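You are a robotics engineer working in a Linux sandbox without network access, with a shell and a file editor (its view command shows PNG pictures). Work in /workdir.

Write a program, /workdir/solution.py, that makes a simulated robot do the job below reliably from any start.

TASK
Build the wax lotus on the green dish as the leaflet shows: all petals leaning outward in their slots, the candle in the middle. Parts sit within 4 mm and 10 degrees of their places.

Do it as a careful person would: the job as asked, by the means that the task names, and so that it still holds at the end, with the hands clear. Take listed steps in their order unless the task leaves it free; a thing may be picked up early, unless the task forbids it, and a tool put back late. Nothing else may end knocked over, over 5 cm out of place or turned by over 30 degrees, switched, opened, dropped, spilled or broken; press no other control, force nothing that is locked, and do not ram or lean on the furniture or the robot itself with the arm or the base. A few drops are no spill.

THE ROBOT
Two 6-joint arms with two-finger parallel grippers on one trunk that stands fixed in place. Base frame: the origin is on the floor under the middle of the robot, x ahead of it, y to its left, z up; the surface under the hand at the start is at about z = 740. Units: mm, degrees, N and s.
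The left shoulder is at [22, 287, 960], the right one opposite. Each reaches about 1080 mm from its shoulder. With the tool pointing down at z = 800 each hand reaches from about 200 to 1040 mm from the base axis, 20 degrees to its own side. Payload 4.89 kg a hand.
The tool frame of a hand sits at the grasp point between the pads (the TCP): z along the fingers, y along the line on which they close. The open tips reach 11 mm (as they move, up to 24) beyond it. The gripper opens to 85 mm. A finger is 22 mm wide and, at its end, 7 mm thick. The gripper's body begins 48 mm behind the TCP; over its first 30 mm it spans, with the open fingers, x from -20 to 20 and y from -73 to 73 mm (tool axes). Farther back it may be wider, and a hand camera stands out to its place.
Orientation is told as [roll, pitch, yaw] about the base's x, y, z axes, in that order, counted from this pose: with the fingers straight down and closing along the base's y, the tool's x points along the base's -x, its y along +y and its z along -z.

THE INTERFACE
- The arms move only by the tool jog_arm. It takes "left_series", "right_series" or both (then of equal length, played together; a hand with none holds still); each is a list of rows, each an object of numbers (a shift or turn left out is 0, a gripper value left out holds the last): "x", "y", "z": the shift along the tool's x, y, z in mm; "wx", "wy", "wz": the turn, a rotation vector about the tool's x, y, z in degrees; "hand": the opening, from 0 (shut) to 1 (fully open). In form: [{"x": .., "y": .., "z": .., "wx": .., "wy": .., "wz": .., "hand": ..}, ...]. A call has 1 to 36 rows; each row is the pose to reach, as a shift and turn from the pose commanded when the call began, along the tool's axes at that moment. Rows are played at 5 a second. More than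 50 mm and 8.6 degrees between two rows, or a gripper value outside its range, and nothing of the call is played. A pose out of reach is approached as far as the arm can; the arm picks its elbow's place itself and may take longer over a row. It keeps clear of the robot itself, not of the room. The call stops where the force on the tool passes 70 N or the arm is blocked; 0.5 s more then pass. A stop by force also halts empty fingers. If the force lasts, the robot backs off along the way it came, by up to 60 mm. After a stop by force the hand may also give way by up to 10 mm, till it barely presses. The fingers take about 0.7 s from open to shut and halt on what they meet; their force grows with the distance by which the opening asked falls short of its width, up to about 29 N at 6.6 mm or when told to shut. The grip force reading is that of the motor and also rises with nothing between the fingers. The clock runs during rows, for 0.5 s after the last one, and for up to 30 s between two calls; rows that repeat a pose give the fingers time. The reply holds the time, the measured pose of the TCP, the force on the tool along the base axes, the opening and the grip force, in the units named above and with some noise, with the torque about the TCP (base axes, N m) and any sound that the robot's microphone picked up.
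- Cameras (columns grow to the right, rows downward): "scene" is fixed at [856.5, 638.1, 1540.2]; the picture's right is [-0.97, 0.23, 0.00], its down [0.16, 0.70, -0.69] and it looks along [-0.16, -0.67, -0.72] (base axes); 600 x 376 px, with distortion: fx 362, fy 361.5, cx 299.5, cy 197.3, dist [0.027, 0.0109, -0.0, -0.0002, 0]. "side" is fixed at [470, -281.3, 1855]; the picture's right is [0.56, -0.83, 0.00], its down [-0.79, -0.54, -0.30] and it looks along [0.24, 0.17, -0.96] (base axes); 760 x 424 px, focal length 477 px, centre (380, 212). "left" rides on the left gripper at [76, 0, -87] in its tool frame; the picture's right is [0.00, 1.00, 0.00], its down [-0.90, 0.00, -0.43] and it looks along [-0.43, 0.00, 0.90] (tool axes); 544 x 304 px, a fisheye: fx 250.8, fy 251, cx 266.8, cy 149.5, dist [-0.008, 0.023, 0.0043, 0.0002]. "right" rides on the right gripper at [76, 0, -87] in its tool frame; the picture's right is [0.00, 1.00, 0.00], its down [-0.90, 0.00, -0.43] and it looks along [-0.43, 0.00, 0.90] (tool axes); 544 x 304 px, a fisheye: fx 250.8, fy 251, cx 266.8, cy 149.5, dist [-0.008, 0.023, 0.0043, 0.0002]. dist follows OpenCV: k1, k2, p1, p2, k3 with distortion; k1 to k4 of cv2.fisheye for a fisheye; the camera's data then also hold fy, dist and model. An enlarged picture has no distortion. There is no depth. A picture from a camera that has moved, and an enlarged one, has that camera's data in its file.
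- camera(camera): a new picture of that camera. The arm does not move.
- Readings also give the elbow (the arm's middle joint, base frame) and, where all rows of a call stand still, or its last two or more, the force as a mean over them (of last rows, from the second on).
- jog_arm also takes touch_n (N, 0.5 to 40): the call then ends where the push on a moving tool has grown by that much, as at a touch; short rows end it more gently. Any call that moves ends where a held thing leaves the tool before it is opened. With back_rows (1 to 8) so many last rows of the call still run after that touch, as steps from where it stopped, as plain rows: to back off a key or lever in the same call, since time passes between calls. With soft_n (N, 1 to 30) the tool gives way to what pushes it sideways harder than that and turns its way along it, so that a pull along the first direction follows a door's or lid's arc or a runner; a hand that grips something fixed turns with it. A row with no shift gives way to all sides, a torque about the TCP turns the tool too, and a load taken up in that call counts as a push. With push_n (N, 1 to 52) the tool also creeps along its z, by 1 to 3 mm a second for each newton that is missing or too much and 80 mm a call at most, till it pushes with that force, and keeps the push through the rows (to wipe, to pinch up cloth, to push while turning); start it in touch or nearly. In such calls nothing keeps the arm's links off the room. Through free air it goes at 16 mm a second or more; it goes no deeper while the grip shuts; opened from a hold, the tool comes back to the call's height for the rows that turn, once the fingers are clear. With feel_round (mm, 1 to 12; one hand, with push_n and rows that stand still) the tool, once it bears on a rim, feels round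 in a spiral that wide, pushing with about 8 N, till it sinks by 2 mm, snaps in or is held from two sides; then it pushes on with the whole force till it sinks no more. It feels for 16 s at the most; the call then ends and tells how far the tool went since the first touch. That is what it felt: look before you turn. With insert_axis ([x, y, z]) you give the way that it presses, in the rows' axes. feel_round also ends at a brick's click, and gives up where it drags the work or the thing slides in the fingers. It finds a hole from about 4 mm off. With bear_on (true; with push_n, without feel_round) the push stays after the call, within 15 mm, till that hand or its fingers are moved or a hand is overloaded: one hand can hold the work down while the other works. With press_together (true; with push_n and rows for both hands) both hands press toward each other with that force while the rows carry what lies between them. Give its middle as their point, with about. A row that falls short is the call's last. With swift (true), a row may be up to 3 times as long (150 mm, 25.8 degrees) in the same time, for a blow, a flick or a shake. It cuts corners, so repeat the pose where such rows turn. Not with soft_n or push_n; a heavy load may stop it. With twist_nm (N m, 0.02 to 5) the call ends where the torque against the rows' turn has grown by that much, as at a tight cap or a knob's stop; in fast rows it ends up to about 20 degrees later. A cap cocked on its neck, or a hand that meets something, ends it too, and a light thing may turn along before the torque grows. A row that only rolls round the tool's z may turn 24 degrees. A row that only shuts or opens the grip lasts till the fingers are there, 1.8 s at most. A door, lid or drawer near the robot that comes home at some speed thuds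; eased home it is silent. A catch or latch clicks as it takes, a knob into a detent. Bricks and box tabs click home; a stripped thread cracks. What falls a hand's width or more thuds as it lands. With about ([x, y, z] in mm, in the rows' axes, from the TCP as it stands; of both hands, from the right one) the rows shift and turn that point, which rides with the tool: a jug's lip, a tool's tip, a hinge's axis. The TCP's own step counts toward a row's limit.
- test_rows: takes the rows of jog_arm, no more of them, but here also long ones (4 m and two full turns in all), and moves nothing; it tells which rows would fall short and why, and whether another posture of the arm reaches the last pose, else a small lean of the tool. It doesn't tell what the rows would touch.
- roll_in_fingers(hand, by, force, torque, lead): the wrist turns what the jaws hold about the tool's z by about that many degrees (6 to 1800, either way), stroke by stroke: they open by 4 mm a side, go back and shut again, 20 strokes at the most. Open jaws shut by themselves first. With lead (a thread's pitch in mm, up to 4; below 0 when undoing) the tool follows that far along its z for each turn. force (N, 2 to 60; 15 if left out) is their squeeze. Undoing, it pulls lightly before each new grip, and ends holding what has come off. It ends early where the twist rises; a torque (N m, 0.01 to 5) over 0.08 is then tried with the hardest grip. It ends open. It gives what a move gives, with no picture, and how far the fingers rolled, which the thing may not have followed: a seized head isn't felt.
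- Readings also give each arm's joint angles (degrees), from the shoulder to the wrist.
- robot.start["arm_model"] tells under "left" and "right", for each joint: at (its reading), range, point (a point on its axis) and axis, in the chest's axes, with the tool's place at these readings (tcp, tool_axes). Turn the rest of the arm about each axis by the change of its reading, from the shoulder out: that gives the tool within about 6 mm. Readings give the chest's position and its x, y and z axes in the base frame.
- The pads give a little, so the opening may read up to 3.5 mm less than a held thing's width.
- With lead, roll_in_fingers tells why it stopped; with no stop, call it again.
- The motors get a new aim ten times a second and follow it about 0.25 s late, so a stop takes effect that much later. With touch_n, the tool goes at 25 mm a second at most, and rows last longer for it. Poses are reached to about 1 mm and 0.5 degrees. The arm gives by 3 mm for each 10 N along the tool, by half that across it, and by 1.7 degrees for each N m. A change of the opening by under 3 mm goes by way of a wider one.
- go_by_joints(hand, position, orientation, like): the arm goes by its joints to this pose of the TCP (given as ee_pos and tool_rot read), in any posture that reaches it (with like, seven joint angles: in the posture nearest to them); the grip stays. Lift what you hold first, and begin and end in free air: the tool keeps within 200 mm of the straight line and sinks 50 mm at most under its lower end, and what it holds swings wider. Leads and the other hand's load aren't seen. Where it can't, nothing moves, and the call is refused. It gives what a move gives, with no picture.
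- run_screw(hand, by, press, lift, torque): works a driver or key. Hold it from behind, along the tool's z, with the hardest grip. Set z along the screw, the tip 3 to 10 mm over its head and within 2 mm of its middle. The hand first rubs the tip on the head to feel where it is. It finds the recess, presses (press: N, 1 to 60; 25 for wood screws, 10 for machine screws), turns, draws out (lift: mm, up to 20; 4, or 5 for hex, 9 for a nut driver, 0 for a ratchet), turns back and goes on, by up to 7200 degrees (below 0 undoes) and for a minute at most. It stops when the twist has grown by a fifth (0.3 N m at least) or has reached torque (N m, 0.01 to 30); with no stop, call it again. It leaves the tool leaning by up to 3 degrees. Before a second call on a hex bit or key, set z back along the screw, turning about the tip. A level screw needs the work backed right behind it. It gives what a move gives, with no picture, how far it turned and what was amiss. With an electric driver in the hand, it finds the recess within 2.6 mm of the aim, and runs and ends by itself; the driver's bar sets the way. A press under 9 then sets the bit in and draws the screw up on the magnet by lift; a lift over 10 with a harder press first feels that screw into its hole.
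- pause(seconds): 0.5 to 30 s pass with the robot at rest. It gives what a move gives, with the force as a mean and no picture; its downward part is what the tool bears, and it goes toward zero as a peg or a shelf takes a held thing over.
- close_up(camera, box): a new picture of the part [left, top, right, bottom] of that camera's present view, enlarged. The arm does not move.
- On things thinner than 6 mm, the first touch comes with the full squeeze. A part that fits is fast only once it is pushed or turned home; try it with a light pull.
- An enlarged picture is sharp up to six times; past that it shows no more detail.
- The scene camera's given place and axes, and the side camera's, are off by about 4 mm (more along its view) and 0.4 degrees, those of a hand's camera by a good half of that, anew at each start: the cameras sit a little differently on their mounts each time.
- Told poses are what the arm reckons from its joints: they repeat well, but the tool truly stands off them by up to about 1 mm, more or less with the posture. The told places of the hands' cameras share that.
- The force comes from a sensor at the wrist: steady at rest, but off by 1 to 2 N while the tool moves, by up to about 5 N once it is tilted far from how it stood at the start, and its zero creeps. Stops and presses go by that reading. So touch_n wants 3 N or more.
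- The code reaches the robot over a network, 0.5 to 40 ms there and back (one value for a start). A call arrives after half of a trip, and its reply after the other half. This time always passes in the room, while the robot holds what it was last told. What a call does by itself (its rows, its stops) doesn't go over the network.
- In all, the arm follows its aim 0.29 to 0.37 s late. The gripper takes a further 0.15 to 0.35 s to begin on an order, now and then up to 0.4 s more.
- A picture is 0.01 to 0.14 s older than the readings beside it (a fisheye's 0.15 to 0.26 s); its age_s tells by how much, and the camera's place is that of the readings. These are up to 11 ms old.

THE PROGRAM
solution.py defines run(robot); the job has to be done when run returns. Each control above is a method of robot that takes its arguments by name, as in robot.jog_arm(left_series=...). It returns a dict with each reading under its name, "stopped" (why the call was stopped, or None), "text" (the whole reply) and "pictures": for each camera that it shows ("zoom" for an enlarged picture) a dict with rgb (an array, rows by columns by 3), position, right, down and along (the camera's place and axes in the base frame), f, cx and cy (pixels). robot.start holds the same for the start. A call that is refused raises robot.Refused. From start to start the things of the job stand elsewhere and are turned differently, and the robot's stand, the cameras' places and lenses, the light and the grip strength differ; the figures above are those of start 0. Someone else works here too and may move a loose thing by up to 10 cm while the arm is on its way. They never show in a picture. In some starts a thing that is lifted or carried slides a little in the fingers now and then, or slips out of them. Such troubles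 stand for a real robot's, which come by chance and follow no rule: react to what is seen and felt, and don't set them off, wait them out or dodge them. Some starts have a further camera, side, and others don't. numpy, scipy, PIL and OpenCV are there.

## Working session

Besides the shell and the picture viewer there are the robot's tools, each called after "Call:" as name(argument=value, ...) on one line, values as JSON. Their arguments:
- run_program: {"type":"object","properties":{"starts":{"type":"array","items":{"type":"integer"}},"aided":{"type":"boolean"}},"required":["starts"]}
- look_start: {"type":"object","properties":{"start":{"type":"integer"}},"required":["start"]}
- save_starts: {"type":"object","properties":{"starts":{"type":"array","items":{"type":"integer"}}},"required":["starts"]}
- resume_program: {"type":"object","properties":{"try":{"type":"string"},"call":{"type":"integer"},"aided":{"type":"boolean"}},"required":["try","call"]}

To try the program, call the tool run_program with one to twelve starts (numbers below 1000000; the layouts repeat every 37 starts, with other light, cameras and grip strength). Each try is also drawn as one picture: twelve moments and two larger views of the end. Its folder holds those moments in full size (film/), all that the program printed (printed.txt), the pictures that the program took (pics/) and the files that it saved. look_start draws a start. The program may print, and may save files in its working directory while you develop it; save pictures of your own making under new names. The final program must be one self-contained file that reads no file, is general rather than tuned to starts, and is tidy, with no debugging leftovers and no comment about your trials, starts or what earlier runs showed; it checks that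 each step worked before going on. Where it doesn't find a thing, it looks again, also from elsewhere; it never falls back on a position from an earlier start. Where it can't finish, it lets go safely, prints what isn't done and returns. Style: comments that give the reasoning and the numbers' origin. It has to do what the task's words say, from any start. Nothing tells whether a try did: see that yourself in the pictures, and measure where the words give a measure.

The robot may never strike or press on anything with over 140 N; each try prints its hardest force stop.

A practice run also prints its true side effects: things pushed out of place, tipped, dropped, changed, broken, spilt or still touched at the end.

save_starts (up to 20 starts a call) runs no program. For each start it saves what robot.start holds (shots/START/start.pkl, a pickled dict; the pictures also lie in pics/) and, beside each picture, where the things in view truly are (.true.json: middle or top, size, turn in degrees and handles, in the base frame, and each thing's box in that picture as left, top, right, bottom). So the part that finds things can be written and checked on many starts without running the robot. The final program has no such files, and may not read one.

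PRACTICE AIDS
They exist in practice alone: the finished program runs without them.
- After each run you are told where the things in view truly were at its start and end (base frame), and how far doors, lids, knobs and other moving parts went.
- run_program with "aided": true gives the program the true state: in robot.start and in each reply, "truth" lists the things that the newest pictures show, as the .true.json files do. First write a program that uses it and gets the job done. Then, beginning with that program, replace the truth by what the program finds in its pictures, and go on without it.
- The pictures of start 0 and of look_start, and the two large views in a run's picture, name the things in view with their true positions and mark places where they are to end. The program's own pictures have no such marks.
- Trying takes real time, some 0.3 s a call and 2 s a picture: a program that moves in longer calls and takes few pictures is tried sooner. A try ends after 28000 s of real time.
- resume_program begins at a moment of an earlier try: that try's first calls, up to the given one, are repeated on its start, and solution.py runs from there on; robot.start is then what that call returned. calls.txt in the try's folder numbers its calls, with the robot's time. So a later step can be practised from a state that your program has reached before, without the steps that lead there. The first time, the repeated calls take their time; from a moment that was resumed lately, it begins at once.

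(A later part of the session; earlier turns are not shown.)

View /workdir/runs/014_start0/film.png

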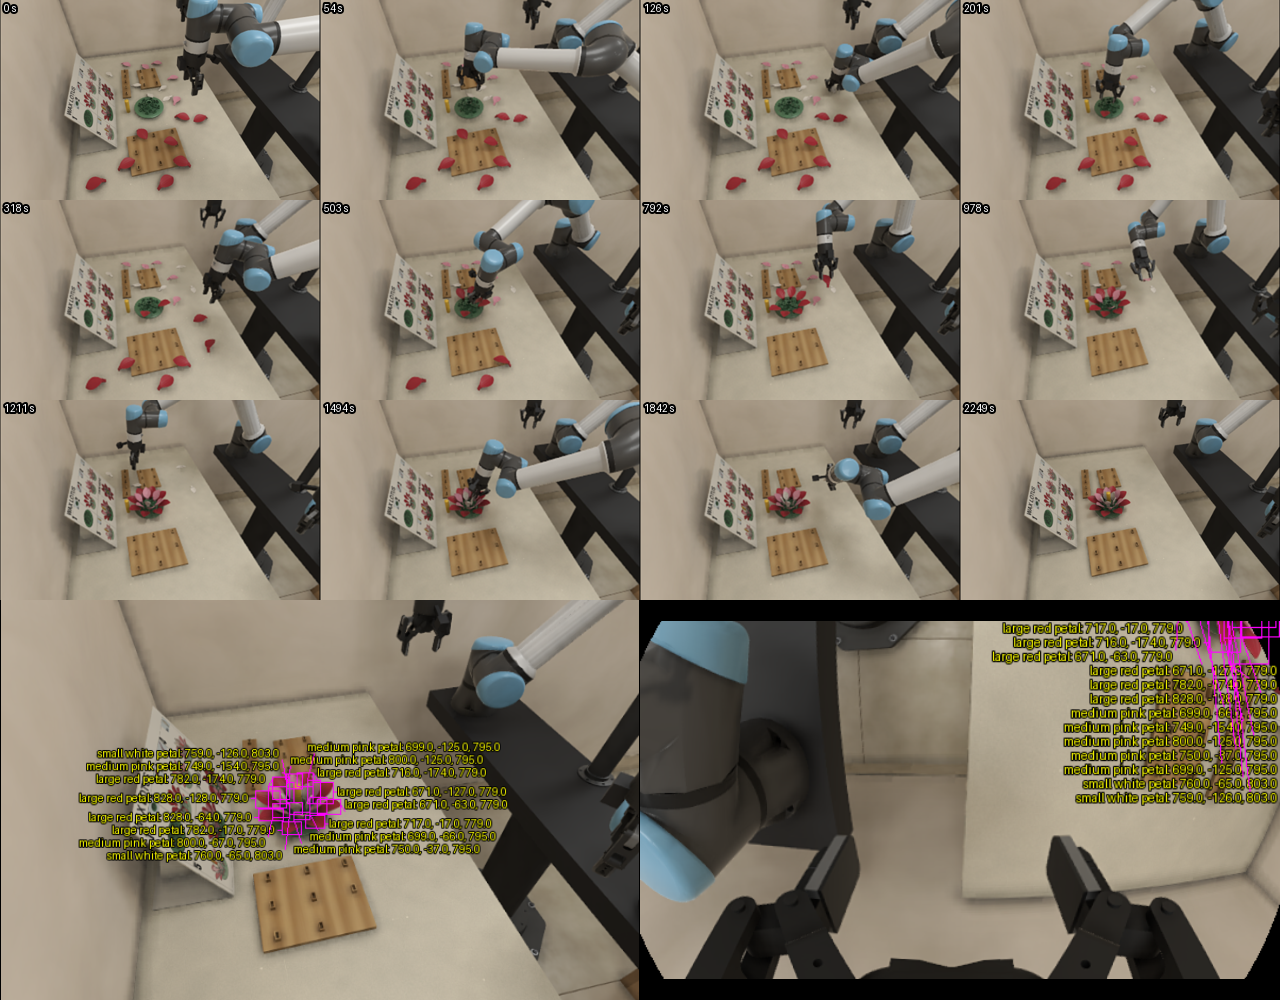

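```bash
cd /workdir && cat runs/014_start0/log.txt | cut -c1-150 | sed -n '150,500p' | grep -v ' dish \[' | sed -e 's/ up \[.*\] low/ low/' | cut -c14-
```

```text
c345 closed edges -0.42 43.50 44.00 [-0.3  0.8  1. ]
c348 held pink q 0.86 views [101] moved [0.4 0.9 0.1] [-0.8  0.8  0. ] low 114.01
c348 slot 5 1.51
c351 held pink q 0.78 views [102] moved [-1.7  0.7  0.1] [ 1.6 -0.2 -0. ] low 63.45
c351 aim [-2.3  0.1 30.3] [ 1.7 -0.   0.1]
c353 down 0 0 0.25 [-2.   1.1  1.2]
c354 held pink q 0.80 views [103] moved [ 0.  -1.8  0.3] [-1.4 -0.1 -0.3] low 33.21
c354 aim [-0.3 -2.1  0. ] [-1.4 -0.1 -0.2]
c356 down 0 0 11.28 [-1.2  1.1  1.4]
c359 seated pink q 0.90 views [104] moved [-0.1  0.2  0.9] [0.4 0.3 0.1] low 22.27
c359 ## pink part 9 is in place
c364 found pink q 0.97 views [105, 106] moved [ 0.2  2.2 -1.4] [ 1.3 -0.1 -0.3] low -1.53
c364 pick pink [ 547.1 -317.2  748.5] right edges cost 2.17 tilt 21.68 theta 40.00
c367 closed edges -0.04 43.50 44.00 [-0.9  0.2 -0.6]
c370 held pink q 0.87 views [107] moved [-0.3  0.7 -1.7] [-0.4  0.1  0.7] low 114.47
c370 slot 1 1.33
c373 held pink q 0.92 views [108] moved [-0.4 -2.4 -0.5] [ 0.5 -0.1  3.5] low 63.02
c373 aim [-0.5 -3.5 29.9] [ 0.3 -0.3  3.4]
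c375 down 0 0 11.30 [-0.6  0.3 -0.3]
c378 seated pink q 0.89 views [109] moved [-0.   1.   0.5] [ 0.9 -0.2 -0.3] low 21.84
c378 ## pink part 10 is in place
c383 found pink q 0.96 views [110, 111] moved [ 0.   0.6 -0.7] [-0.8  0.4  1.6] low -0.75
c383 pick pink [ 702.8 -482.7  748.2] right edges cost 1.89 tilt 22.14 theta 40.00
c386 closed edges -0.63 43.50 44.00 [0.  0.9 0.7]
c389 held pink q 0.89 views [112] moved [-2.   0.1 -0.5] [-0.3  0.5  1.1] low 114.83
c389 slot 3 1.33
c393 held pink q 0.78 views [113] moved [ 2.8 -0.2 -0.6] [-0.5 -0.5 -0.3] low 62.18
c393 aim [ 2.4 -0.7 29.6] [-0.6 -0.3 -0.2]
c395 down 0 0 10.35 [0.9 0.5 2.1]
c396 again 10.55 [ 0.5 -0.4  8.9]
c399 seated pink q 0.94 views [114] moved [-0.3  0.4  0.2] [-0.  -0.6 -0.1] low 21.56
c399 ## pink part 11 is in place
c403 found pink q 0.95 views [115, 116] moved [-0.2  0.5 -0.7] [0.5 0.1 0.5] low -0.16
c403 pick pink [1027.1 -412.2  748.3] right edges cost 5.82 tilt 17.66 theta 80.00
c406 closed edges -0.09 43.50 44.00 [0.2 0.6 0.2]
c409 held pink q 0.89 views [117] moved [ 0.4  2.6 -0.2] [ 1.   1.2 -0.3] low 112.49
c409 meeting 1.94 tip 38.31
c414 held pink q 0.91 views [118, 119] moved [-3.3 -1.   0.4] [-0.3  0.3  0. ] low 131.79
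c417 closed tip 0.15 5.60 5.00 [-1.7 -0.6  2.2]
c421 held pink q 0.87 views [120, 121] moved [ 0.3  2.  -3. ] [ 0.9 -0.7 -1. ] low 129.58
c422 slot 2 1.26
c425 held pink q 0.80 views [122] moved [ 1.7 -0.5  0.2] [-0.2  0.1  0.9] low 63.05
c425 aim [ 1.8 -0.7 29.9] [ 0.1 -0.   0.8]
c427 down 0 0 11.59 [-2.5  1.5  4.9]
c430 seated pink q 0.90 views [123] moved [-0.3 -0.1  0.1] [-0.   0.   0.1] low 21.58
c430 ## pink part 12 is in place
c435 found pink q 0.96 views [124, 125] moved [-0.1  3.  -1.2] [ 2.3  0.2 -0.1] low -1.32
c435 pick pink [ 613.2 -504.7  748.7] right edges cost 5.46 tilt 21.34 theta 40.00
c439 closed edges 1.06 43.50 44.00 [-0.1  0.6 -0.7]
c442 held pink q 0.90 views [126] moved [-0.3  1.1 -2.6] [-0.3 -0.3  0.1] low 112.35
c442 slot 0 4.37
c445 held pink q 0.84 views [127] moved [ 3.  -3.2 -2.5] [ 0.4 -3.1  2.6] low 59.99
c445 aim [ 3.3 -3.6 27.3] [ 0.4 -3.   2.4]
c447 down 0 0 13.50 [-1.2  0.9  0.7]
c450 seated pink q 0.93 views [128] moved [0.4 1.2 0.7] [ 1.2 -0.2 -0.1] low 22.06
c450 ## pink part 13 is in place
c455 found pink q 0.98 views [129, 130] moved [ 0.3  1.4 -1.1] [ 0.6 -0.5 -1.1] low -1.31
c455 pick pink [ 828.8 -539.3  748.4] right edges cost 3.28 tilt 31.86 theta 30.00
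c458 closed edges 0.30 43.50 44.00 [ 0.2  1.3 -0.9]
c461 held pink q 0.95 views [131] moved [-1.1  0.8 -1.4] [-0.3 -0.1  0.4] low 113.21
c461 slot 4 1.70
c465 held pink q 0.89 views [132] moved [ 2.9 -1.5 -1.3] [-0.2 -0.7 -0.9] low 61.55
c465 aim [ 3.1 -1.4 28.9] [-0.3 -0.6 -0.9]
c467 down 0 0 10.97 [0.8 0.2 1.4]
c470 seated pink q 0.94 views [133] moved [-0.1  0.5  0.4] [ 0.4 -0.2  0.1] low 21.73
c470 ## pink part 14 is in place
c474 found white q 0.93 views [134, 135] moved [ 0.2  2.2 -0.1] [ 0.5 -0.3 -3.2] low -1.85
c474 pick white [ 635.7 -238.2  744.4] right collar cost 4.99 tilt 0.83 theta 80.00
c477 closed collar 0.11 15.30 15.00 [-0.5 -0.1  0.2]
c479 meeting 0.16 edges 10.00
c484 held white q 0.82 views [136, 137] moved [-1.6  1.9 -2.2] [ 1.4  0.  -2.6] low 135.84
c488 closed edges 0.71 31.60 32.00 [0.4 0.8 0.1]
c492 held white q 0.71 views [138, 139] moved [-1.6 -0.8 -0.9] [-1.3  0.5  0.1] low 135.97
c493 slot 1 0.06
c496 held white q 0.70 views [140] moved [ 0.5 -1.  -1.1] [-2.2 -0.5  0.1] low 70.56
c496 aim [ 0.  -0.6 29.5] [-2.4 -0.5 -0. ]
c498 down 0 0 12.58 [-1.4  1.6  3.1]
c501 seated white q 0.77 views [141] moved [-0.3  1.2  0.6] [ 1.5 -0.   0.1] low 30.02
c501 ## white part 15 is in place
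c507 found white q 0.86 views [142, 143] moved [ 0.   2.  -0.9] [0.3 0.2 1.4] low -2.35
c507 pick white [ 792.6 -295.2  752. ] right edges cost 2.37 tilt 36.19 theta 30.00
c510 closed edges -0.23 31.60 32.00 [-0.3  1.2  0. ]
c513 held white q 0.70 views [144] moved [-0.4 -0.1 -0.8] [-3.5 -0.4 -0.1] low 114.57
c513 slot 4 1.54
c517 held white q 0.69 views [145] moved [ 2.3  0.5 -2.4] [ 2.6 -0.5 -1.6] low 68.91
c517 aim [ 2.6  0.7 28.3] [ 2.5 -0.5 -1.6]
c519 down 0 0 10.76 [1.1 0.5 1.5]
c522 seated white q 0.77 views [146] moved [-0.4  0.8  0.8] [1.2 0.2 0.3] low 30.17
c522 ## white part 16 is in place
c526 found white q 0.90 views [147, 148] moved [-0.6  2.8 -1. ] [ 0.5 -0.1  0. ] low -1.78
c526 pick white [ 458.7 -185.4  744.6] right edges cost 4.10 tilt 0.92 theta 80.00
c529 closed edges 0.20 31.20 32.00 [ 0.2 -0.7  0.1]
c532 held white q 0.64 views [149] moved [  1.9 -20.    6.8] [-22.   -3.    4.2] low 112.55
c532 meeting inf None None
c532 ## trouble: no way to pass the white part over
c536 put down [ 458.8 -152.7  767. ] 5.41
c545 searched [ 459.4 -184.9  755. ] {'red': 0, 'pink': 0, 'white': 3, 'candle': 1}
c551 searched [ 454.9 -179.2  755. ] {'red': 0, 'pink': 0, 'white': 3, 'candle': 1}
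c555 found white q 0.92 views [156, 157] moved [ 0.7  2.2 -0.2] [ 0.9 -0.6 -1.9] low -1.98
c555 pick white [ 459.3 -154.7  744.9] right edges cost 4.10 tilt 1.45 theta 80.00
c558 closed edges -0.16 31.20 32.00 [-0.1 -0.6  0.2]
c561 held white q 0.68 views [158] moved [  1.7 -16.4   6. ] [-18.7  -2.8   3.4] low 112.93
c561 meeting 2.73 tip 18.22
c567 held white q 0.34 views [159, 160] moved [-1.3  5.1 -3.3] [ 5.3  1.1 -0.2] low 137.26
c567 ## trouble: the white part is not seen in the hand
c572 put down [488.9 -92.9 766.7] 5.39
c581 searched [ 459.  -154.9  755. ] {'red': 0, 'pink': 0, 'white': 3, 'candle': 1}
c587 searched [ 485.6 -115.7  755. ] {'red': 0, 'pink': 0, 'white': 3, 'candle': 1}
c591 found white q 0.91 views [167, 168] moved [ 0.6  2.8 -0.6] [ 1.7 -0.5 -2. ] low -2.61
c591 pick white [488.2 -94.8 745. ] right edges cost 4.10 tilt 1.80 theta 80.00
c594 closed edges -0.23 31.60 32.00 [-0.2 -0.2 -0.5]
c597 held white q 0.62 views [169] moved [-0.7  2.  -0.4] [ 0.5 -0.4  3.5] low 112.30
c597 meeting 2.28 tip 10.47
c602 held white q 0.56 views [170, 171] moved [-2.5 -0.9 -1.6] [-1.5  2.3  0.6] low 137.73
c605 closed tip 0.32 5.60 5.00 [-2.5 -1.3  2.5]
c609 held white q 0.49 views [172, 173] moved [ 1.1  3.1 -1.1] [ 3.4 -1.8  6.1] low 135.97
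c610 slot 2 0.16
c613 held white q 0.45 views [174] moved [ 0.6 -1.6 -1.3] [-0.6  0.1 -1.4] low 69.44
c613 aim [ 1.  -0.6 28.7] [-0.2  0.  -1.1]
c615 down 0 0 3.89 [-0.7  1.1  1.4]
c616 again 4.49 [-0.5  0.9  0.7]
c617 held white q 0.48 views [175] moved [ 1.   0.7 -0.4] [ 0.9 -1.   0.5] low 35.71
c617 aim [ 0.5  0.6 -4.9] [ 0.7 -0.8  0.5]
c619 down 0 0 4.08 [-0.6  1.1  1.2]
c620 again 4.58 [-0.3  1.8  1.2]
c621 held white q 0.53 views [176] moved [ 0.5 -0.1 -0.8] [0.8 0.5 0.8] low 35.26
c621 aim [ 0.2  0.6 -5.6] [1.1 0.5 1.8]
c623 down 0 1.50 5.21 [-0.3  1.8  1.3]
c624 again 5.35 [-0.4  1.2  1.5]
c625 held white q 0.51 views [177] moved [-0.8 -0.1 -0.1] [-0.4  0.8 -0.6] low 35.32
c625 aim [-0.7  0.4 -5.5] [-0.7  0.8 -0.6]
c627 down 0 -1.50 5.31 [-1.5  1.1  1. ]
c628 again 5.71 [-1.2  1.   1.1]
c629 held white q 0.55 views [178] moved [ 0.6  0.7 -0.4] [ 0.7 -0.1  0.6] low 34.74
c629 aim [ 0.4  0.6 -6.2] [ 0.9 -0.1  0.7]
c631 down 2 0 5.21 [-1.3  0.7  0.7]
c632 again 5.44 [-1.6 -0.1  0.5]
c633 held white q 0.49 views [179] moved [-0.6  0.5 -0.3] [0.5 0.2 0.6] low 35.16
c633 aim [ 0.8  0.5 -5.5] [0.6 0.4 0.2]
c635 down -2 0 4.53 [-1.   2.1  0.4]
c636 again 5.59 [-0.6  2.   1.5]
c637 held white q 0.50 views [180] moved [ 0.4  0.6 -0.4] [ 0.8 -0.3  0.6] low 34.58
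c637 aim [-0.1  0.4 -6.2] [ 0.4 -0.5  1. ]
c639 down 0 3 3.03 [-1.5  1.8  1. ]
c640 again 3.13 [-0.5  1.6  1.2]
c641 held white q 0.45 views [181] moved [-11.3   0.    1.7] [-0.5  9.9 -2.3] low 38.47
c641 aim [-10.1   3.8   0. ] [-0.3 10.  -2.3]
c643 down 0 -3 0.80 [-0.5  1.3  1.1]
c644 held white q 0.48 views [182] moved [ 9.3 -0.8  0.5] [-0.8 -8.6  2.2] low 39.70
c644 aim [ 9.7 -4.4  0. ] [-0.9 -8.7  1.9]
c645 ## trouble: the white part does not go into its slot
c649 put down [464.1 -47.2 797.2] 2.38
c658 searched [487.8 -94.7 755. ] {'red': 0, 'pink': 0, 'white': 3, 'candle': 1}
c665 searched [425.5 -17.2 755. ] {'red': 0, 'pink': 0, 'white': 3, 'candle': 1}
c669 found white q 0.93 views [189, 190] moved [ 0.2  1.6 -0.5] [-1.6 -0.1 -1.2] low -1.57
c669 pick white [482.6 -58.9 744.6] left edges cost 4.10 tilt 1.08 theta 80.00
c672 closed edges -0.17 31.60 32.00 [-0.3  1.6  0.5]
c675 held white q 0.71 views [191] moved [ 0.3  2.2 -1.8] [-0.7  0.7 -1.6] low 112.32
c675 meeting 2.12 tip 10.47
c680 held white q 0.54 views [192, 193] moved [-0.6 -3.2  0.4] [-0.2  0.1 -2.6] low 141.01
c683 closed tip -0.41 5.20 5.00 [-1.4  1.6 -1.7]
c687 held white q 0.59 views [194, 195] moved [-0.5  1.  -0.8] [3.  0.1 7.4] low 139.88
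c688 slot 0 0.15
c691 held white q 0.47 views [196] moved [-1.  -1.8  0.3] [-2.5  0.9 -2.2] low 71.31
c691 aim [-0.4 -2.  30.5] [-2.6  0.6 -2.1]
c693 down 0 0 10.11 [-0.7 -0.1  0.7]
c694 again 10.19 [-0.3 -1.2  6.7]
c697 seated white q 0.68 views [197] moved [-0.4 -0.1  0.1] [ 0.5 -0.2 -3. ] low 29.54
c697 ## white part 17 is in place
c701 found white q 0.93 views [198, 199] moved [-0.4  1.3  0.2] [1.5 0.5 2.1] low -0.65
c701 pick white [ 949.4 -455.6  744.5] right edges cost 4.15 tilt 1.02 theta 80.00
c704 closed edges 0.54 31.60 32.00 [-0.3 -0.2 -0.2]
c707 held white q 0.78 views [200] moved [ 0.8  2.4 -1.3] [-1.5  0.8 -3.3] low 111.83
c707 meeting 2.53 tip 18.22
c714 held white q 0.59 views [201, 202] moved [-2.9 -2.1  2.5] [ 0.3  0.4 -3.3] low 143.38
c715 meeting 2.59 tip 31.61
c720 held white q 0.65 views [203, 204] moved [-0.9 -0.1 -0.3] [ 1.5 -0.1 -3. ] low 138.94
c723 closed tip -0.08 5.60 5.00 [-0.5  0.9  0.3]
c727 held white q 0.61 views [205, 206] moved [-0.2 -0.5 -0.8] [-1.2 -1.2  2.3] low 138.96
c728 slot 2 0.86
c731 held white q 0.56 views [207] moved [ 0.6  0.3 -2.1] [-0.5 -0.9 -0. ] low 69.27
c731 aim [ 0.3 -0.  28.6] [-0.5 -1.3  0.6]
c733 down 0 0 11.94 [-0.8  0.2  1.1]
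c736 seated white q 0.63 views [208] moved [0.4 0.5 0.9] [-0.2  0.4 -1. ] low 30.21
c736 ## white part 18 is in place
c741 found white q 0.95 views [209, 210] moved [ 0.8  0.8 -1. ] [ 0.3 -1.2  0.2] low -1.09
c741 pick white [ 459.  -425.1  744.6] right edges cost 4.10 tilt 0.98 theta 80.00
c745 closed edges 0.96 31.60 32.00 [-0.3 -0.2 -0.2]
c748 held white q 0.74 views [211] moved [ 0.2  4.3 -0. ] [ 0.8 -0.3  0.6] low 110.17
c748 meeting 1.50 tip 10.47
c753 held white q 0.57 views [212, 213] moved [-1.2 -2.4  0.2] [-0.5 -1.  -6.1] low 139.47
c756 closed tip 0.35 6.00 5.00 [-0.6 -2.4  1.4]
c760 held white q 0.52 views [214, 215] moved [-0.   3.2  0.6] [3.6 0.  5.1] low 139.28
c761 slot 3 0.16
c764 held white q 0.36 views [216] moved [11.1 -1.6  2.9] [ -2.9 -11.8   1.8] low 72.22
c764 ## trouble: the white part is not seen in the hand
c768 put down [ 491.1 -187.4  794.8] 4.78
c777 searched [ 459.8 -425.   755. ] {'red': 0, 'pink': 0, 'white': 2, 'candle': 1}
c783 searched [ 441.9 -190.6  755. ] {'red': 0, 'pink': 0, 'white': 1, 'candle': 1}
c787 found white q 0.94 views [223, 224] moved [0.3 1.  0.1] [-1.3  0.1 -1.2] low -0.96
c787 pick white [ 512.7 -182.7  744.5] right edges cost 4.15 tilt 0.84 theta 80.00
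c790 closed edges -0.07 31.60 32.00 [-0.9 -0.2  0.4]
c793 held white q 0.74 views [225] moved [-0.2  2.1 -2. ] [-0.9  0.2  1.4] low 113.02
c793 meeting 1.51 tip 10.47
c798 held white q 0.51 views [226, 227] moved [-4.4 -1.9 -0.5] [ 0.5  3.1 -4.4] low 139.22
c801 closed tip -0.17 5.60 5.00 [ 0.4 -0.7  0.8]
c805 held white q 0.51 views [228, 229] moved [ 1.7  1.2 -0.4] [ 1.4 -3.1  4.3] low 138.73
c806 slot 3 0.12
c809 held white q 0.50 views [230] moved [ 2.9 -1.6 -0.9] [-1.4 -1.5 -0.6] low 70.04
c809 aim [ 2.7 -0.8 29.3] [-1.4 -1.2 -0.1]
c811 down 0 0 11.14 [0.3 1.5 1. ]
c814 seated white q 0.73 views [231] moved [1.4 0.1 0.4] [-0.1 -0.  -0.5] low 29.87
c814 ## white part 19 is in place
c819 found candle q 0.59 views [232, 233] moved [-1.6 -0.2  1.2] [-0.3  1.  17.6] low 1.40
c819 pick candle [864.9 -94.8 785.9] right top cost 0.01 tilt 0.56 theta 0.00
c822 closed top 0.06 22.00 20.50 [-0.5 -0.3  0.1]
c825 held candle q 0.71 views [234] moved [-2.3 -2.3  6.3] [ 1.3 -2.2  0.8] low 120.80
c825 slot 0 0.01
c828 held candle q 0.77 views [235] moved [-2.3  1.9  1.6] [ 1.   0.6 -3.3] low 78.55
c828 aim [-2.1  1.3 31.1] [ 0.8  0.6 -2.9]
c829 touched on the way down -9.81
c830 down 0 0 6.76 [-0.9 -0.1  0.3]
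c831 again 7.39 [-1.4  0.3  0.8]
c832 held candle q 0.58 views [236] moved [ 0.7 -0.2  2.6] [ 1.  -2.9 -0.6] low 42.29
c832 aim [ 0.6  0.5 -4.8] [ 1.1 -2.8 -0.6]
c834 down 0 0 1.53 [-0.3  0.3 -0.2]
c835 again 1.89 [-1.1  0.3 -0.1]
c836 held candle q 0.59 views [237] moved [ 0.1 -0.1 -0. ] [ 0.1 -0.1  0.2] low 45.69
c836 aim [-0.5 -0.1 -0. ] [ 0.1 -0.3  0.1]
c838 down 0 1.50 -1.72 [-0.2  0.  -0.1]
c839 held candle q 0.65 views [238] moved [-0.2  0.  -1.2] [-0.2  0.2 -0.2] low 47.76
c839 aim [-0.2  0.1  0. ] [-0.9  0.5 -0.1]
c841 down 0 -1.50 1.35 [-0.5  0.1  0. ]
c842 again 1.87 [-1.2  0.1  0.8]
c843 held candle q 0.66 views [239] moved [-0.2  0.1  0.2] [ 0.   0.1 -0.3] low 45.75
c843 aim [-0.5 -0.1 -0. ] [ 0.5 -0.1 -0.3]
c845 down 2 0 -2.30 [-3.1  1.   0. ]
c846 held candle q 0.62 views [240] moved [-0.6 -0.5 -1.4] [-0.6  0.9  0.1] low 48.19
c846 aim [ 0.1  0.  -0. ] [-0.6  1.1  0.3]
c848 down -2 0 2.31 [-0.7  0.  -0.9]
c849 again 3.13 [-0.9  0.8 -0.5]
c850 held candle q 0.57 views [241] moved [ 1.1  1.2 -1.5] [ 1.  -1.4 -0.5] low 42.37
c850 aim [-0.4 -0.2 -1. ] [ 0.9 -1.8 -0.9]
c852 down 0 3 -2.57 [-0.3 -0.3  0.1]
c853 held candle q 0.65 views [242] moved [-0.6 -1.1 -1.3] [-1.2  1.6  0.9] low 48.33
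c853 aim [-0.3  0.1 -0. ] [-1.7  1.5  1.3]
c855 down 0 -3 2.56 [-0.6  2.2 -1.8]
c856 again 3.82 [-2.   0.7  0.1]
c857 held candle q 0.62 views [243] moved [-0.8 -0.8  0.6] [-0.6  0.7  0.2] low 44.14
c857 aim [-2.  -1.3 -3.3] [ 0.1  1.  -0.1]
c858 ## trouble: the candle part does not go into its slot
c862 put down [527.5   2.3 820.5] 17.43
c871 searched [864.4 -95.5 755. ] {'red': 0, 'pink': 0, 'white': 0, 'candle': 1}
c878 searched [529.8   5.2 755. ] {'red': 0, 'pink': 0, 'white': 0, 'candle': 1}
c883 found candle q 0.64 views [250, 251] moved [-0.3  0.3  0.5] [ 0.1  0.6 -0.3] low 0.96
c883 pick candle [521.3  -3.  785.4] right top cost 0.00 tilt 0.48 theta 0.00
c886 closed top 0.01 21.60 20.50 [-0.9  0.   0.4]
c889 held candle q 0.84 views [252] moved [-2.8  1.6  6.8] [-2.2 -1.7  0.9] low 121.20
c889 slot 0 0.01
c892 held candle q 0.72 views [253] moved [-0.3 -0.1  1.1] [0.  0.2 0. ] low 78.24
c892 aim [-0.7 -0.3 30.7] [0.1 0.1 0.5]
c893 touched on the way down -8.83
c894 down 0 0 7.67 [-1.   0.5 -0.1]
c895 again 7.70 [-1.   0.8  0.1]
c896 held candle q 0.70 views [254] moved [ 0.9 -0.7  2.3] [-2.2 -2.7  0. ] low 41.59
c896 aim [ 0.3 -0.2 -5.2] [-2.2 -2.6  0.1]
c898 down 0 0 0.99 [-0.5  0.7 -0.5]
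c899 again 1.69 [-0.7  0.3 -1.3]
c900 held candle q 0.77 views [255] moved [-1.2  0.7  1.3] [0.4 0.4 0.6] low 47.00
c900 aim [-0.6  0.6 -0. ] [0.4 0.  0.6]
c902 down 0 1.50 -0.13 [-0.4 -0.2 -1.3]
c903 held candle q 0.73 views [256] moved [ 0.1 -0.2 -0.1] [-0.2 -0.1  0.2] low 47.52
c903 aim [-0.5  0.5  0. ] [-0.3 -0.1  0.3]
c905 down 0 -1.50 -0.21 [-0.5  0.6 -0.6]
c906 held candle q 0.70 views [257] moved [0.  0.5 0. ] [ 0.3 -0.   0. ] low 47.62
c906 aim [-0.3  0.5  0. ] [ 0.7 -0.  -0.1]
c908 down 2 0 -1.55 [-1.  -0.1 -1.2]
c909 held candle q 0.70 views [258] moved [-2.   1.6  0.1] [1.3 1.6 0.3] low 48.51
c909 aim [-0.3  0.5 -0. ] [1.3 1.9 0.2]
c911 down -2 0 2.54 [ 0.1  1.1 -0.8]
c912 again 3.61 [-0.1  0.3 -0.1]
c913 held candle q 0.65 views [259] moved [ 0.6 -0.3  1.6] [-0.8 -0.8 -0.1] low 45.24
c913 aim [-0.   0.1 -2.1] [-0.8 -0.9  0.1]
c915 down 0 3 1.13 [-1.2 -1.5  0.1]
c916 again 2.31 [-1.6 -1.4  0.2]
c917 held candle q 0.71 views [260] moved [ 0.7 -1.6  0.3] [-1.  -0.7  1.1] low 45.20
c917 aim [-0.4  0.6 -0. ] [-1.6 -0.7  0.6]
c919 down 0 -3 -4.19 [-0.9  1.  -1.5]
c920 held candle q 0.76 views [261] moved [-2.   3.8  2.4] [ 3.3  2.6 -1.2] low 53.29
c920 aim [-1.   0.8  2.9] [ 4.3  2.2 -1.3]
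c921 ## trouble: the candle part does not go into its slot
c925 put down [ 526.3 -191.3  818.8] 18.87
c934 searched [521.1  -3.2 755. ] {'red': 0, 'pink': 0, 'white': 0, 'candle': 1}
c941 searched [ 527.4 -192.6  755. ] {'red': 0, 'pink': 0, 'white': 0, 'candle': 1}
c945 found candle q 0.62 views [268, 269] moved [-0.4  0.5  0.3] [  0.7   0.1 108.7] low 0.94
c945 pick candle [ 520.3 -185.6  785.3] right top cost 0.01 tilt 0.17 theta 0.00
c948 closed top 0.39 21.60 20.50 [-0.6  0.4 -0.4]
c951 held candle q 0.79 views [270] moved [2.8 1.5 5.7] [-0.9  2.8  0. ] low 120.54
c951 slot 0 0.01
c954 held candle q 0.84 views [271] moved [-0.3  0.1  1.9] [-0.4  0.7  0.8] low 79.51
c954 aim [-1.5  1.6 32.5] [-0.2  0.6  1.2]
c955 touched on the way down -8.11
c956 down 0 0 5.87 [-0.1  1.1 -0.8]
c957 again 7.18 [-0.4  1.  -0.7]
c958 held candle q 0.68 views [272] moved [-2.7 -0.7  1.9] [-0.9  3.7 -0.9] low 41.21
c958 aim [-1.5 -0.5 -5.7] [-0.8  3.2 -1. ]
c960 down 0 0 1.83 [-0.3  0.6 -1.1]
c961 again 2.81 [-0.5  1.  -2. ]
```

```bash
cd /workdir && cat src/cam.py src/find.py
```

```text
# ---------------------------------------------------------------- pictures
TABLE = 740.
# The hand camera in the tool frame: its axes are the picture's right, its down and the line of view.
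CAMERA = Pose(np.array([[0, 1., 0], [-0.9023, 0, -0.4311], [-0.4311, 0, 0.9023]]).T, [76., 0, -87.])


def ramp(x, low, high):
    """0 at low, 1 at high."""
    return np.clip((x - low) / (high - low), 0, 1)


def blur(image, sigma):
    return cv2.GaussianBlur(image, (0, 0), sigma)


class View:
    """An enlarged (hence undistorted) picture with the place that it was taken from.

    Colours are taken relative to the table's, which takes out exposure and colour cast.
    screens are the things that may stand in the way, each as a pose and the boxes around it."""

    def __init__(self, picture, table, mount, screens, offset=0.):
        self.picture, self.table, self.screens = picture, table, screens
        self.told = Pose(np.c_[picture['right'], picture['down'], picture['along']], picture['position']).shifted(offset)
        self.pose = self.mounted = self.told @ mount
        self.f, self.centre = picture['f'], np.array([picture['cx'], picture['cy']])
        self.size = np.array(picture['rgb'].shape[1::-1])
        self.maps, self.depths = {}, None

    def colours(self, sigma=0.7):
        if sigma not in self.maps:
            self.maps[sigma] = blur(self.picture['rgb'].astype(np.float32), sigma) / np.float32(self.table)
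        return self.maps[sigma]

    def share(self, kind):
        """Per pixel, from 0 to 1: how much it looks like this material (red and blue are logs of R/G and B/G)."""
        if kind not in self.maps:
            r, bright, b = cv2.split(np.log(self.colours(1.2 if kind == 'white' else 0.7) + 0.03))
            red, blue = r - bright, b - bright
            tests = {'red': lambda: (ramp(red, 0.36, 0.52), ramp(blue, -0.2, -0.05)),
                     'pink': lambda: (ramp(red, 0.08, 0.2), ramp(red, 0.6, 0.48), ramp(blue, -0.1, -0.02)),
                     'green': lambda: (ramp(red, -0.06, -0.16), ramp(blue, 0.15, 0.05)),
                     'wood': lambda: (ramp(red, 0.05, 0.13), ramp(blue, -0.07, -0.17), ramp(red + blue / 3, 0, 0.05)),
                     'candle': lambda: (ramp(blue, -0.15, -0.35), ramp(red, -0.05, 0), ramp(red + blue / 3, 0.05, 0)),
                     'white': lambda: (ramp(self.pallor(red, blue, bright), 0.012, 0.036), ramp(red, -0.07, -0.03),
                                       ramp(red, 0.12, 0.07), ramp(bright, -0.65, -0.45)),
                     # Lit from the side, white wax has the table's colour; it then stands out on all else only.
                     'pale': lambda: (np.maximum(self.share('white'), 0.6), ramp(red, -0.08, -0.04), ramp(red, 0.2, 0.13),
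                                      ramp(blue, -0.24, -0.16), ramp(bright, -1.3, -0.9))}
            self.maps[kind] = np.minimum.reduce(tests[kind]())
        return self.maps[kind]

    def pallor(self, red, blue, bright):
        """White wax and paper are 0.045 bluer than the table next to them, whose own tint drifts as much."""
        small = [cv2.resize(image, (68, 68), interpolation=cv2.INTER_AREA) for image in (red, blue, bright)]
        grey = (abs(small[0]) < 0.06) & (abs(small[1]) < 0.07) & (small[2] > -0.5)
        sigma, plain = min(12, 4 * self.scale(self.lift(self.centre, TABLE)) + 1), grey
        for _ in range(4):
            tint = blur(plain * small[1], sigma) / (blur(np.float32(plain), sigma) + 0.02)
            plain = grey & (abs(small[1] - tint + 0.008) < 0.018)
        return blue - cv2.resize(tint, tuple(self.size))

    def project(self, points):
        local = (points - self.pose.p) @ self.pose.R
        return local[..., :2] / np.maximum(local[..., 2:], 1.) * self.f + self.centre

    def rays(self, pixels):
        flat = (np.asarray(pixels, float) - self.centre) / self.f
        return np.concatenate([flat, np.ones_like(flat[..., :1])], -1) @ self.pose.R.T

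    def lift(self, pixels, height):
        """Where the rays of these pixels meet a level plane."""
        rays = self.rays(pixels)
        return self.pose.p + rays * (height - self.pose.p[2]) / np.minimum(rays[..., 2:], -0.01)

    def scale(self, point):
        """Pixels per mm at a point."""
        return self.f / max((point - self.pose.p) @ self.pose.R[:, 2], 1.)

    def holds(self, pixels, margin=2):
        return ((pixels >= margin) & (pixels < self.size - 1 - margin)).all(-1)

    def behind(self, things):
        """From now on these things hide what lies behind them; their nearest point counts in each 3 mm cell."""
        points = np.concatenate([thing.cloud for thing in things] + [np.zeros((0, 3))])
        points = points[self.holds(self.project(points))]
        depths = (points - self.pose.p) @ self.pose.R[:, 2]
        self.cell = 3 * self.f / max(80., np.median(np.r_[depths, 200]))
        self.depths = np.full(np.int32(self.size / self.cell) + 1, np.inf)
        np.minimum.at(self.depths, tuple(np.int32(self.project(points) / self.cell).T), depths)
        return self

    def shows(self, points, margin=2):
        """Which points are in the picture and not behind a screen or a thing."""
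        pixels = self.project(points)
        seen = self.holds(pixels, margin)
        if self.depths is not None:
            nearest = self.depths[tuple(np.int32(pixels[seen] / self.cell).T)]
            seen[seen] = (points[seen] - self.pose.p) @ self.pose.R[:, 2] < nearest + 3
        for pose, (middles, halves) in self.screens:
            back = pose.inv()
            eye = back(self.pose.p)
            ways = np.float32(1 / (back(points[seen]) - eye + 1e-6)).T
            outside = (abs(eye - middles) > halves).any(1)      # leaves out the camera's own box
            mid, half = np.float32(middles - eye)[outside, :, None] * ways, np.float32(halves)[outside, :, None] * abs(ways)
            enter, leave = (mid - half).max(1), (mid + half).min(1)
            seen[seen] = ~((enter < leave) & (leave > 0) & (enter < 0.99)).any(0)
        return seen

    def sample(self, image, pixels):
        return cv2.remap(image, np.ascontiguousarray(pixels, np.float32), None, cv2.INTER_LINEAR,
                         borderMode=cv2.BORDER_REPLICATE)


def viewpoint(point, yaw, slant, distance, above=8.):
    """The tool pose whose camera sees a point from this far, slant degrees off the vertical.

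    The point comes to lie `above` degrees over the picture's centre, clear of the fingers."""
    R = rot_z(yaw) @ rot_y(25.5 - above - slant) @ DOWN
    ray = rot_z(yaw) @ rot_y(-slant) @ -UP
    return Pose(R, point - ray * distance - R @ CAMERA.p)


def find_edges(view, kind, pixels, normals, reach, score):
    """Search along each normal for the best edge. Returns its offset in pixels and its score.

    score rates each edge by the colour step across it and the material's share on its two sides."""
    pace = max(0.5, reach / 12)
    steps = np.arange(-math.ceil(reach / pace) - 5, math.ceil(reach / pace) + 6) * pace
    line = pixels[:, None] + normals[:, None] * steps[:, None]
    colours, share = view.sample(view.colours(), line), view.sample(view.share(kind), line)
    step = colours[:, 2:-6] - colours[:, 6:-2]
    size = np.linalg.norm(step, axis=-1)
    peak = (size[:, 1:-1] >= size[:, :-2]) & (size[:, 1:-1] > size[:, 2:])
    rating, offsets = peak * score(step[:, 1:-1], share[:, :-10], share[:, 10:]), steps[5:-5]
    rows, best = np.arange(len(pixels)), np.argmax(rating * (1 - 0.4 * (offsets / reach) ** 2), 1)
    a, b, c = (size[rows, best + k] for k in range(3))
    fine = np.clip(0.5 * (a - c) / np.minimum(a - 2 * b + c, -1e-6), -0.5, 0.5)
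    return offsets[best] + fine * pace, rating[rows, best]


def solve(misses, spread, noise, start=None, rounds=4):
    """Robust least squares: misses(x) is good to `noise`, and x is expected within `spread` of zero."""
    x = np.zeros(len(spread)) if start is None else start
    for k in range(rounds):
        miss = misses(x)
        if k == 0:
            slope = np.stack([(misses(x + step) - miss) / 0.01 for step in 0.01 * np.eye(len(x))], 1)
        weighted = slope.T / (noise ** 2 + miss ** 2)
        x = x - np.linalg.solve(weighted @ slope + np.diag(spread ** -2.), weighted @ miss + x / spread ** 2)
    return x


# ---------------------------------------------------------------- finding things in pictures
class Thing:
    """Something on the table. colour names the test for its material; slot tells where it has been built in."""

    def __init__(self, kind, pose, shape=None):
        self.kind, self.colour, self.pose, self.shape = kind, kind, pose, shape or SHAPES[kind]
        self.views, self.quality, self.slot, self.moves = [], 1., None, 0

    def at(self, pose):
        """A copy at another pose."""
        other = copy.copy(self)
        other.pose = pose
        return other

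    @property
    def middle(self):
        return self.pose(self.shape.middle)

    @property
    def cloud(self):
        return self.pose(self.shape.cloud)

    @property
    def lowest(self):
        return self.pose(self.shape.vertices)[:, 2].min()

    def on_table(self):
        """Its pose, raised if the fit has let it sink into the table."""
        return self.pose.shifted(UP * max(0, TABLE - self.lowest))

    def mask(self, view, margin_mm):
        mask = self.shape.silhouette(view.project(self.pose(self.shape.vertices)), view.size)[0]
        return cv2.dilate(mask, np.ones((2 * round(margin_mm * view.scale(self.middle)) + 1,) * 2)) > 0

    def shown(self, view):
        """The part of it that a view shows, from 0 to 1."""
        return view.shows(self.pose(self.shape.few)).mean()


def part_score(step, inside, outside):
    """A part's outline: a step in colour above the grain, its material inside and preferably none outside."""
    return np.sqrt(np.maximum(np.linalg.norm(step, axis=-1) - 0.03, 0)) * (0.15 + inside) * (1.1 - outside)


def outline_edges(view, thing, pose, reach_mm, pace_mm):
    """The shown outline points of a thing, where each was found in the picture, the normals, the scores."""
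    scale = view.scale(pose(thing.shape.middle))
    points, normals = thing.shape.outline(view.project(pose(thing.shape.vertices)), pace_mm * scale)
    shown = view.shows(pose(points), 3)
    points, normals = points[shown], normals[shown]
    pixels = view.project(pose(points))
    if not len(points):
        return points, pixels, normals, np.zeros(0)
    offsets, scores = find_edges(view, thing.colour, pixels, normals, max(1.5, reach_mm * scale), part_score)
    return points, pixels + normals * offsets[:, None], normals, scores


def fit(thing, views, reaches, spread=(8, 8, 8, 20, 20, 20), axes=np.eye(3), pivot=None, pace=3.):
    """A copy of the thing, moved until its outline lies on the edges in the views.

    spread tells how far it may be off, in mm along and degrees about the axes, which meet in the pivot.
    Three more values tell how far the last view may be off, if the other arm took it."""
    frame = Pose(axes, thing.middle if pivot is None else pivot)
    spread, local = np.array(spread, float), frame.inv() @ thing.pose

    def moved(x):
        if len(x) > 6:
            views[-1].pose = views[-1].mounted.shifted(x[6:])
        return frame @ Pose(turn(x[3:6]), x[:3]) @ local

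    def misses(x):
        pose = moved(x)
        return np.concatenate([((view.project(pose(points[ok])) - pixels[ok]) * normals[ok]).sum(1) / view.scale(frame.p)
                               for view, (points, pixels, normals, scores) in zip(views, edges) for ok in [scores > 0.03]])

    x = 0 * spread
    for reach in reaches:
        edges = [outline_edges(view, thing, moved(x), reach, pace / view.scale(frame.p) ** 0.7) for view in views]
        x = solve(misses, spread, reach / 2, x)
    fitted = thing.at(moved(x))
    fitted.views, fitted.quality = views, agreement(fitted, views)
    return fitted


def agreement(thing, views):
    """From 0 to 1: how much of the shown outline lies on edges, and how much of the inside has the right colour."""
    rim, face = [np.zeros(1)], [np.zeros(1)]
    for view in views:
        points, pixels, _, scores = outline_edges(view, thing, thing.pose, 2., 2.)
        off = np.linalg.norm(view.project(thing.pose(points)) - pixels, axis=1)
        rim.append(ramp(scores, 0.02, 0.1) / (1 + (off / (0.6 + 0.5 * view.scale(thing.middle))) ** 4))
        few = thing.pose(thing.shape.few)
        colour = view.sample(cv2.dilate(view.share(thing.colour), np.ones((3, 3))), view.project(few)[None])[0]
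        face.append(colour[view.shows(few)])
    return np.concatenate(rim).mean() * math.sqrt(np.concatenate(face).mean())


# The way up, in a part's own frame, when it is left to itself: a petal lies on its tab's end and its tip.
RESTING = {'red': rot_x(42.4) @ UP, 'pink': rot_x(62) @ UP, 'white': rot_x(79.5) @ UP, 'candle': UP}


def guesses(kind, view, blob, distance, count):
    """Poses of a part that could explain a blob (a mask) which lies this far from the camera, best first.

    The picture is resampled square to the blob's ray, 1.5 mm a cell. A pose scores for each bit of outline
    on the colour's border, and loses for outline off it and for inside points off the colour."""
    shape, ray = SHAPES[kind], unit(view.rays(np.argwhere(blob).mean(0)[::-1]))
    across = unit(cross(view.pose.R[:, 1], ray))
    frame = Pose(np.c_[across, cross(ray, across), ray], view.pose.p + ray * distance)
    grid = frame(plan_grid((0, 0), 135, 135, 1.5, 0))
    pixels = view.project(grid)
    colour = np.uint8(view.sample(view.share(kind), pixels) > 0.5)
    shown = view.shows(grid)
    depth = 1.5 * sum(cv2.distanceTransform(m, cv2.DIST_L2, 3) for m in (colour, 1 - colour))
    layers = np.float32([np.exp(-((depth - 1.4) / 2.5) ** 2) - np.where(colour, 0.3, 0.5), np.where(colour, 0.1, -0.8)])
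    layers[:, ~shown] = 0
    spots = np.argwhere(cv2.dilate(view.sample(np.uint8(blob), pixels), np.ones((3, 3)))[40:-40:2, 40:-40:2]) * 2
    if not len(spots):
        return []
    turns, stencils = shape.stencils
    scores = stencils @ np.stack([layers[:, v:v + 81, u:u + 81].ravel() for v, u in spots], 1)
    ups = np.array(turns).transpose(0, 2, 1) @ frame.R[2]
    resting = np.nonzero(ups @ RESTING[kind] > 0.95)[0]             # the usual lie always gets its turn
    poses = []
    for k in [*resting[np.argsort(-scores.max(1)[resting])[:6]], *np.argsort(-scores.max(1))[:600]]:
        R, middle = frame.R @ turns[k], grid[tuple(spots[scores[k].argmax()] + 40)]
        if all(np.linalg.norm(middle - other(shape.middle)) > 12 or np.trace(R.T @ other.R) < 2.7 for other in poses):
            poses.append(Pose(R, middle - R @ shape.middle))        # a trace of 2.7 is a turn of 32 degrees
            if len(poses) == count:
                break
    return poses


def seat(kind, pose, view, views):
    """Slide a guess along its ray, to the height over the table at which the views see most of its colour."""
    shape = SHAPES[kind]
    few, ray = pose(shape.few), unit(pose(shape.middle) - view.pose.p)
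    heights = np.arange(0, 76, 3.)
    shifts = (TABLE + heights - pose(shape.vertices)[:, 2].min())[:, None] / ray[2] * ray
    colour = sum(other.sample(other.share(kind), other.project(few + shifts[:, None])).mean(1) for other in views)
    return pose.shifted(shifts[np.argmax(colour - heights / 1000)])


def best_views(thing, views, count=3):
    """A few views that show a thing well and from different sides; the newest are preferred."""
    ray = lambda view: unit(thing.middle - view.pose.p)
    rated = {view: thing.shown(view) - ray(view)[2] + min(view.scale(thing.middle), 3) / 6
             for view in views if thing.shown(view) > 0.55 and ray(view)[2] < -0.45}
    chosen = []
    while rated and len(chosen) < count:
        chosen.append(max(rated, key=lambda v: rated[v] + min([40] + [angle(ray(v), ray(c)) for c in chosen]) / 50))
        del rated[chosen[-1]]
    return chosen


def likelihood(thing):
    """A fit's quality, with a bonus for the usual lie and a charge for sinking into the table."""
    usual = thing.pose.R[2] @ RESTING[thing.kind] > 0.97
    return thing.quality + 0.07 * usual - 0.03 * max(0, TABLE - 1.5 - thing.lowest)


def right_way_up(candle):
    """The candle's ends look alike but for the 10 mm of wick, which shows as fine detail beyond one of them."""
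    def wick(thing):
        points = thing.pose(plan_grid((0, 0), 2, 2, 1, 0).reshape(-1, 1, 3) + UP * (CANDLE_HEIGHT + np.c_[5:10]))
        total = 0.
        for view in thing.views:
            bright, scale = view.colours()[..., 1], view.scale(thing.middle)
            total += view.sample(abs(blur(bright, 0.4 * scale) - blur(bright, 1.5 * scale)), view.project(points)).mean()
        return total

    ways = candle, candle.at(candle.pose @ Pose(rot_x(180), UP * CANDLE_HEIGHT))
    return max(ways, key=wick if abs(candle.pose.R[2, 2]) < 0.5 else lambda way: way.pose.R[2, 2])


def identify(kind, view, blob, views):
    """The part that explains a blob best in all views, or None."""
    distance = np.linalg.norm(view.lift(np.argwhere(blob).mean(0)[::-1], TABLE + 15) - view.pose.p)
    trials = []
    for pose in guesses(kind, view, blob, distance, 12):
        thing = Thing(kind, seat(kind, pose, view, views))
        chosen = trials[0].views if trials and np.linalg.norm(trials[0].middle - thing.middle) < 25 else \
            best_views(thing, views)
        if chosen:
            trials.append(fit(thing, chosen, (5, 3.5, 2), pace=4.))
    trials = [fit(t, t.views, (2.5, 1.5, 1)) for t in sorted(trials, key=likelihood)[-3:]]
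    best = max((t for t in trials if t.lowest > TABLE - 5), key=likelihood, default=None)
    return right_way_up(best) if best and kind == 'candle' else best


def mosaic(views, image, grid):
    """The median, on a grid of points, of image(view) over the views that show each point."""
    stack = [np.where(view.shows(grid, 4), view.sample(image(view), view.project(grid)), np.inf) for view in views]
    stack = np.sort(stack, 0)
    middle = np.take_along_axis(stack, np.maximum(np.isfinite(stack).sum(0) - 1, 0)[None] // 2, 0)[0]
    return np.float32(np.where(np.isfinite(middle), middle, 0))


def find_rectangle(plan, grid, size, yaws, open_end=False):
    """Where a filled rectangle stands out most on a plan: its score from 0 to 1, and its pose on the table.

    With open_end, what lies beyond its far side does not count."""
    pace = grid[0, 1, 0] - grid[0, 0, 0]
    half = math.ceil((math.hypot(*size) / 2 + 15) / pace)
    padded = cv2.copyMakeBorder(plan, *[half] * 4, cv2.BORDER_CONSTANT)
    best = (0., None)
    for yaw in yaws:
        local = plan_grid((0, 0), half * pace, half * pace, pace, 0) @ rot_z(yaw)
        out = (abs(local[..., :2]) - np.array(size) / 2).max(-1)
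        inner, outer = (-20 < out) & (out < 0), (0 < out) & (out < 12) & ~(open_end & (local[..., 0] > size[0] / 2))
        pattern = np.float32(inner / inner.sum() - outer / outer.sum())
        _, score, _, (u, v) = cv2.minMaxLoc(cv2.matchTemplate(padded, pattern, cv2.TM_CCORR))
        if score > best[0]:
            best = (score, Pose(rot_z(yaw), [*grid[v, u, :2], TABLE]))
    return best


# The racks that the petals came in: the board's size, and the x and y of its slotted posts.
RACKS = (((249, 198), (-99.5, -4.5, 90.5), (-75, 0, 75)), ((129, 192), (-40, 40), (-72, 0, 72)),
         ((50, 272), (0,), (-111.2, -55.6, 0, 55.6, 111.2)))
BOARD, POST = 12., 24.
LEVEL = (5, 5, 0.01, 0.01, 0.01, 3)                     # the spread of a thing that stands flat on the table


def find_racks(views, grid):
    wood, racks = mosaic(views, lambda view: view.share('wood'), grid), []
    for (length, width), xs, ys in RACKS:
        score, pose = find_rectangle(wood, grid, (length, width), range(-90, 90, 2))
        if score > 0.45:
            board = block(length / 2, width / 2, 0, BOARD, 0.8)
            rack = Thing('wood', pose, Shape(30., board))
            rack = fit(rack, [view for view in views if rack.shown(view) > 0.3], (5, 3, 1.5), LEVEL, pace=5.)
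            posts = [block(5.6, 9.5, BOARD, POST, pose=Pose(p=[x, y, 0])) for x in xs for y in ys]
            racks.append(Thing('wood', rack.pose, Shape(3.5, board, *posts)))
            wood[(abs(rack.pose.inv()(grid)[..., :2]) < [length / 2 + 5, width / 2 + 5]).all(-1)] = 0
    return racks


def find_leaflet(views, grid):
    """The leaflet is a card of 422 by 315 mm that leans back by 26 degrees; seen from above, it hides a wedge."""
    paper = lambda view: sum(view.share(kind) for kind in ('white', 'red', 'pink', 'green')).clip(0, 1)
    score, pose = find_rectangle(mosaic(views, paper, grid), grid, (60, 422), range(-30, 31), open_end=True)
    if score < 0.25:
        return None
    wedge = hull([[x - 32, y, z] for y in (-213, 213) for x, z in ((0, 0), (138, 284), (145, 284), (145, 0))])
    return Thing('paper', pose, Shape(8., wedge))


def leaflet_screen(leaflet):
    return leaflet.pose @ Pose(rot_y(26), [-30, 0, 0]), (np.array([[0, 0, 160.]]), np.array([[3, 216, 163.]]))


def find_borders(views, grid):
    """The table's four borders (near, far, right, left): each is the first long dark or tinted line from its middle.

    The foot of a wall shows as a dark line too, so all but the near one are kept off like walls."""
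    bright = mosaic(views, lambda view: view.colours()[..., 1] * (1 - view.share('wood')), grid)
    borders = []
    for axis, least in ((0, 300), (1, 450)):
        places = grid[0, :, 0] if axis == 0 else grid[:, 0, 1]
        lines = bright if axis == 0 else bright.T
        lines = lines[len(lines) // 8:-len(lines) // 8]
        for way in (-1, 1):
            drop = np.median(np.roll(lines, 3 * way, 1) - lines, 0)
            off = way * (places - places.mean())
            found = (off > least) & (drop > 0.1)
            borders.append(places.mean() + way * off[found].min(initial=off.max()))
    return borders


def inside(borders, points):
    """How far points lie inside the table's borders."""
    x, y = points[..., 0], points[..., 1]
    return np.minimum.reduce([x - borders[0], borders[1] - x, y - borders[2], borders[3] - y])


COUNTS = {'red': 8, 'pink': 6, 'white': 5, 'candle': 1}
GOOD = 0.55                                             # a right fit rates 0.65 to 0.95, a wrong one below 0.5


def blobs(kind, view, things, borders):
    """Patches of a part's colour on the table that no known thing explains, as masks; whole ones first."""
    scale = view.scale(view.lift(view.centre, TABLE))
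    mask = view.share(kind) > 0.5
    for thing in things:
        if thing.kind in (kind, 'paper') or (thing.kind, kind) == ('red', 'pink'):
            mask &= ~thing.mask(view, 6 if thing.kind == 'paper' else 2.5)
    size = max(2, round(2.5 * scale))
    count, labels = cv2.connectedComponents(cv2.morphologyEx(np.uint8(mask), cv2.MORPH_OPEN, np.ones((size, size))))
    found = []
    for k in np.nonzero(np.bincount(labels.ravel())[1:] > 60 * scale ** 2)[0] + 1:
        points = view.lift(np.argwhere(labels == k)[::7, ::-1], TABLE + 15)
        middle, shown = points.mean(0), view.shows(points, 4).mean()
        area = 7 * len(points) * shown / view.scale(middle) ** 2
        if area > 170 and inside(borders, middle) > 28:
            whole = view.shows(middle + (points - middle) * 1.25, 4).mean()
            found.append((whole - unit(middle - view.pose.p)[2] / 2, middle, labels == k))
    return found


def discover(views, things, borders):
    """Add the parts that the views show to things. Returns the places of patches that stayed unexplained."""
    puzzles = []
    for kind in COUNTS:
        tried = []
        while True:
            fresh = lambda view, middle: not any(view is v and np.linalg.norm(middle - m) < 8 for v, m in tried) and \
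                sum(np.linalg.norm(middle - m) < 20 for _, m in tried) < 3
            queue = sorted(((*blob, view) for view in views for blob in blobs(kind, view, things, borders)
                            if fresh(view, blob[1])), key=lambda blob: -blob[0])
            done = []
            for _, middle, blob, view in queue:
                if all(np.linalg.norm(middle - other) > 75 for other in done):
                    thing = identify(kind, view, blob, views)
                    if thing and thing.quality > GOOD and not any(overlap(thing, other) for other in things):
                        things.append(thing.at(thing.on_table()))
                    else:
                        tried.append((view, middle))
                    done.append(middle)
            if not done:
                break
        puzzles += [(kind, middle) for view in views for _, middle, _ in blobs(kind, view, things, borders)]
    return puzzles


def overlap(a, b):
    """Whether two fits claim the same part."""
    if a.kind != b.kind or np.linalg.norm(a.middle - b.middle) > 60:
        return False
    return (cKDTree(b.cloud).query(a.pose(a.shape.few))[0] < 3).mean() > 0.5
```

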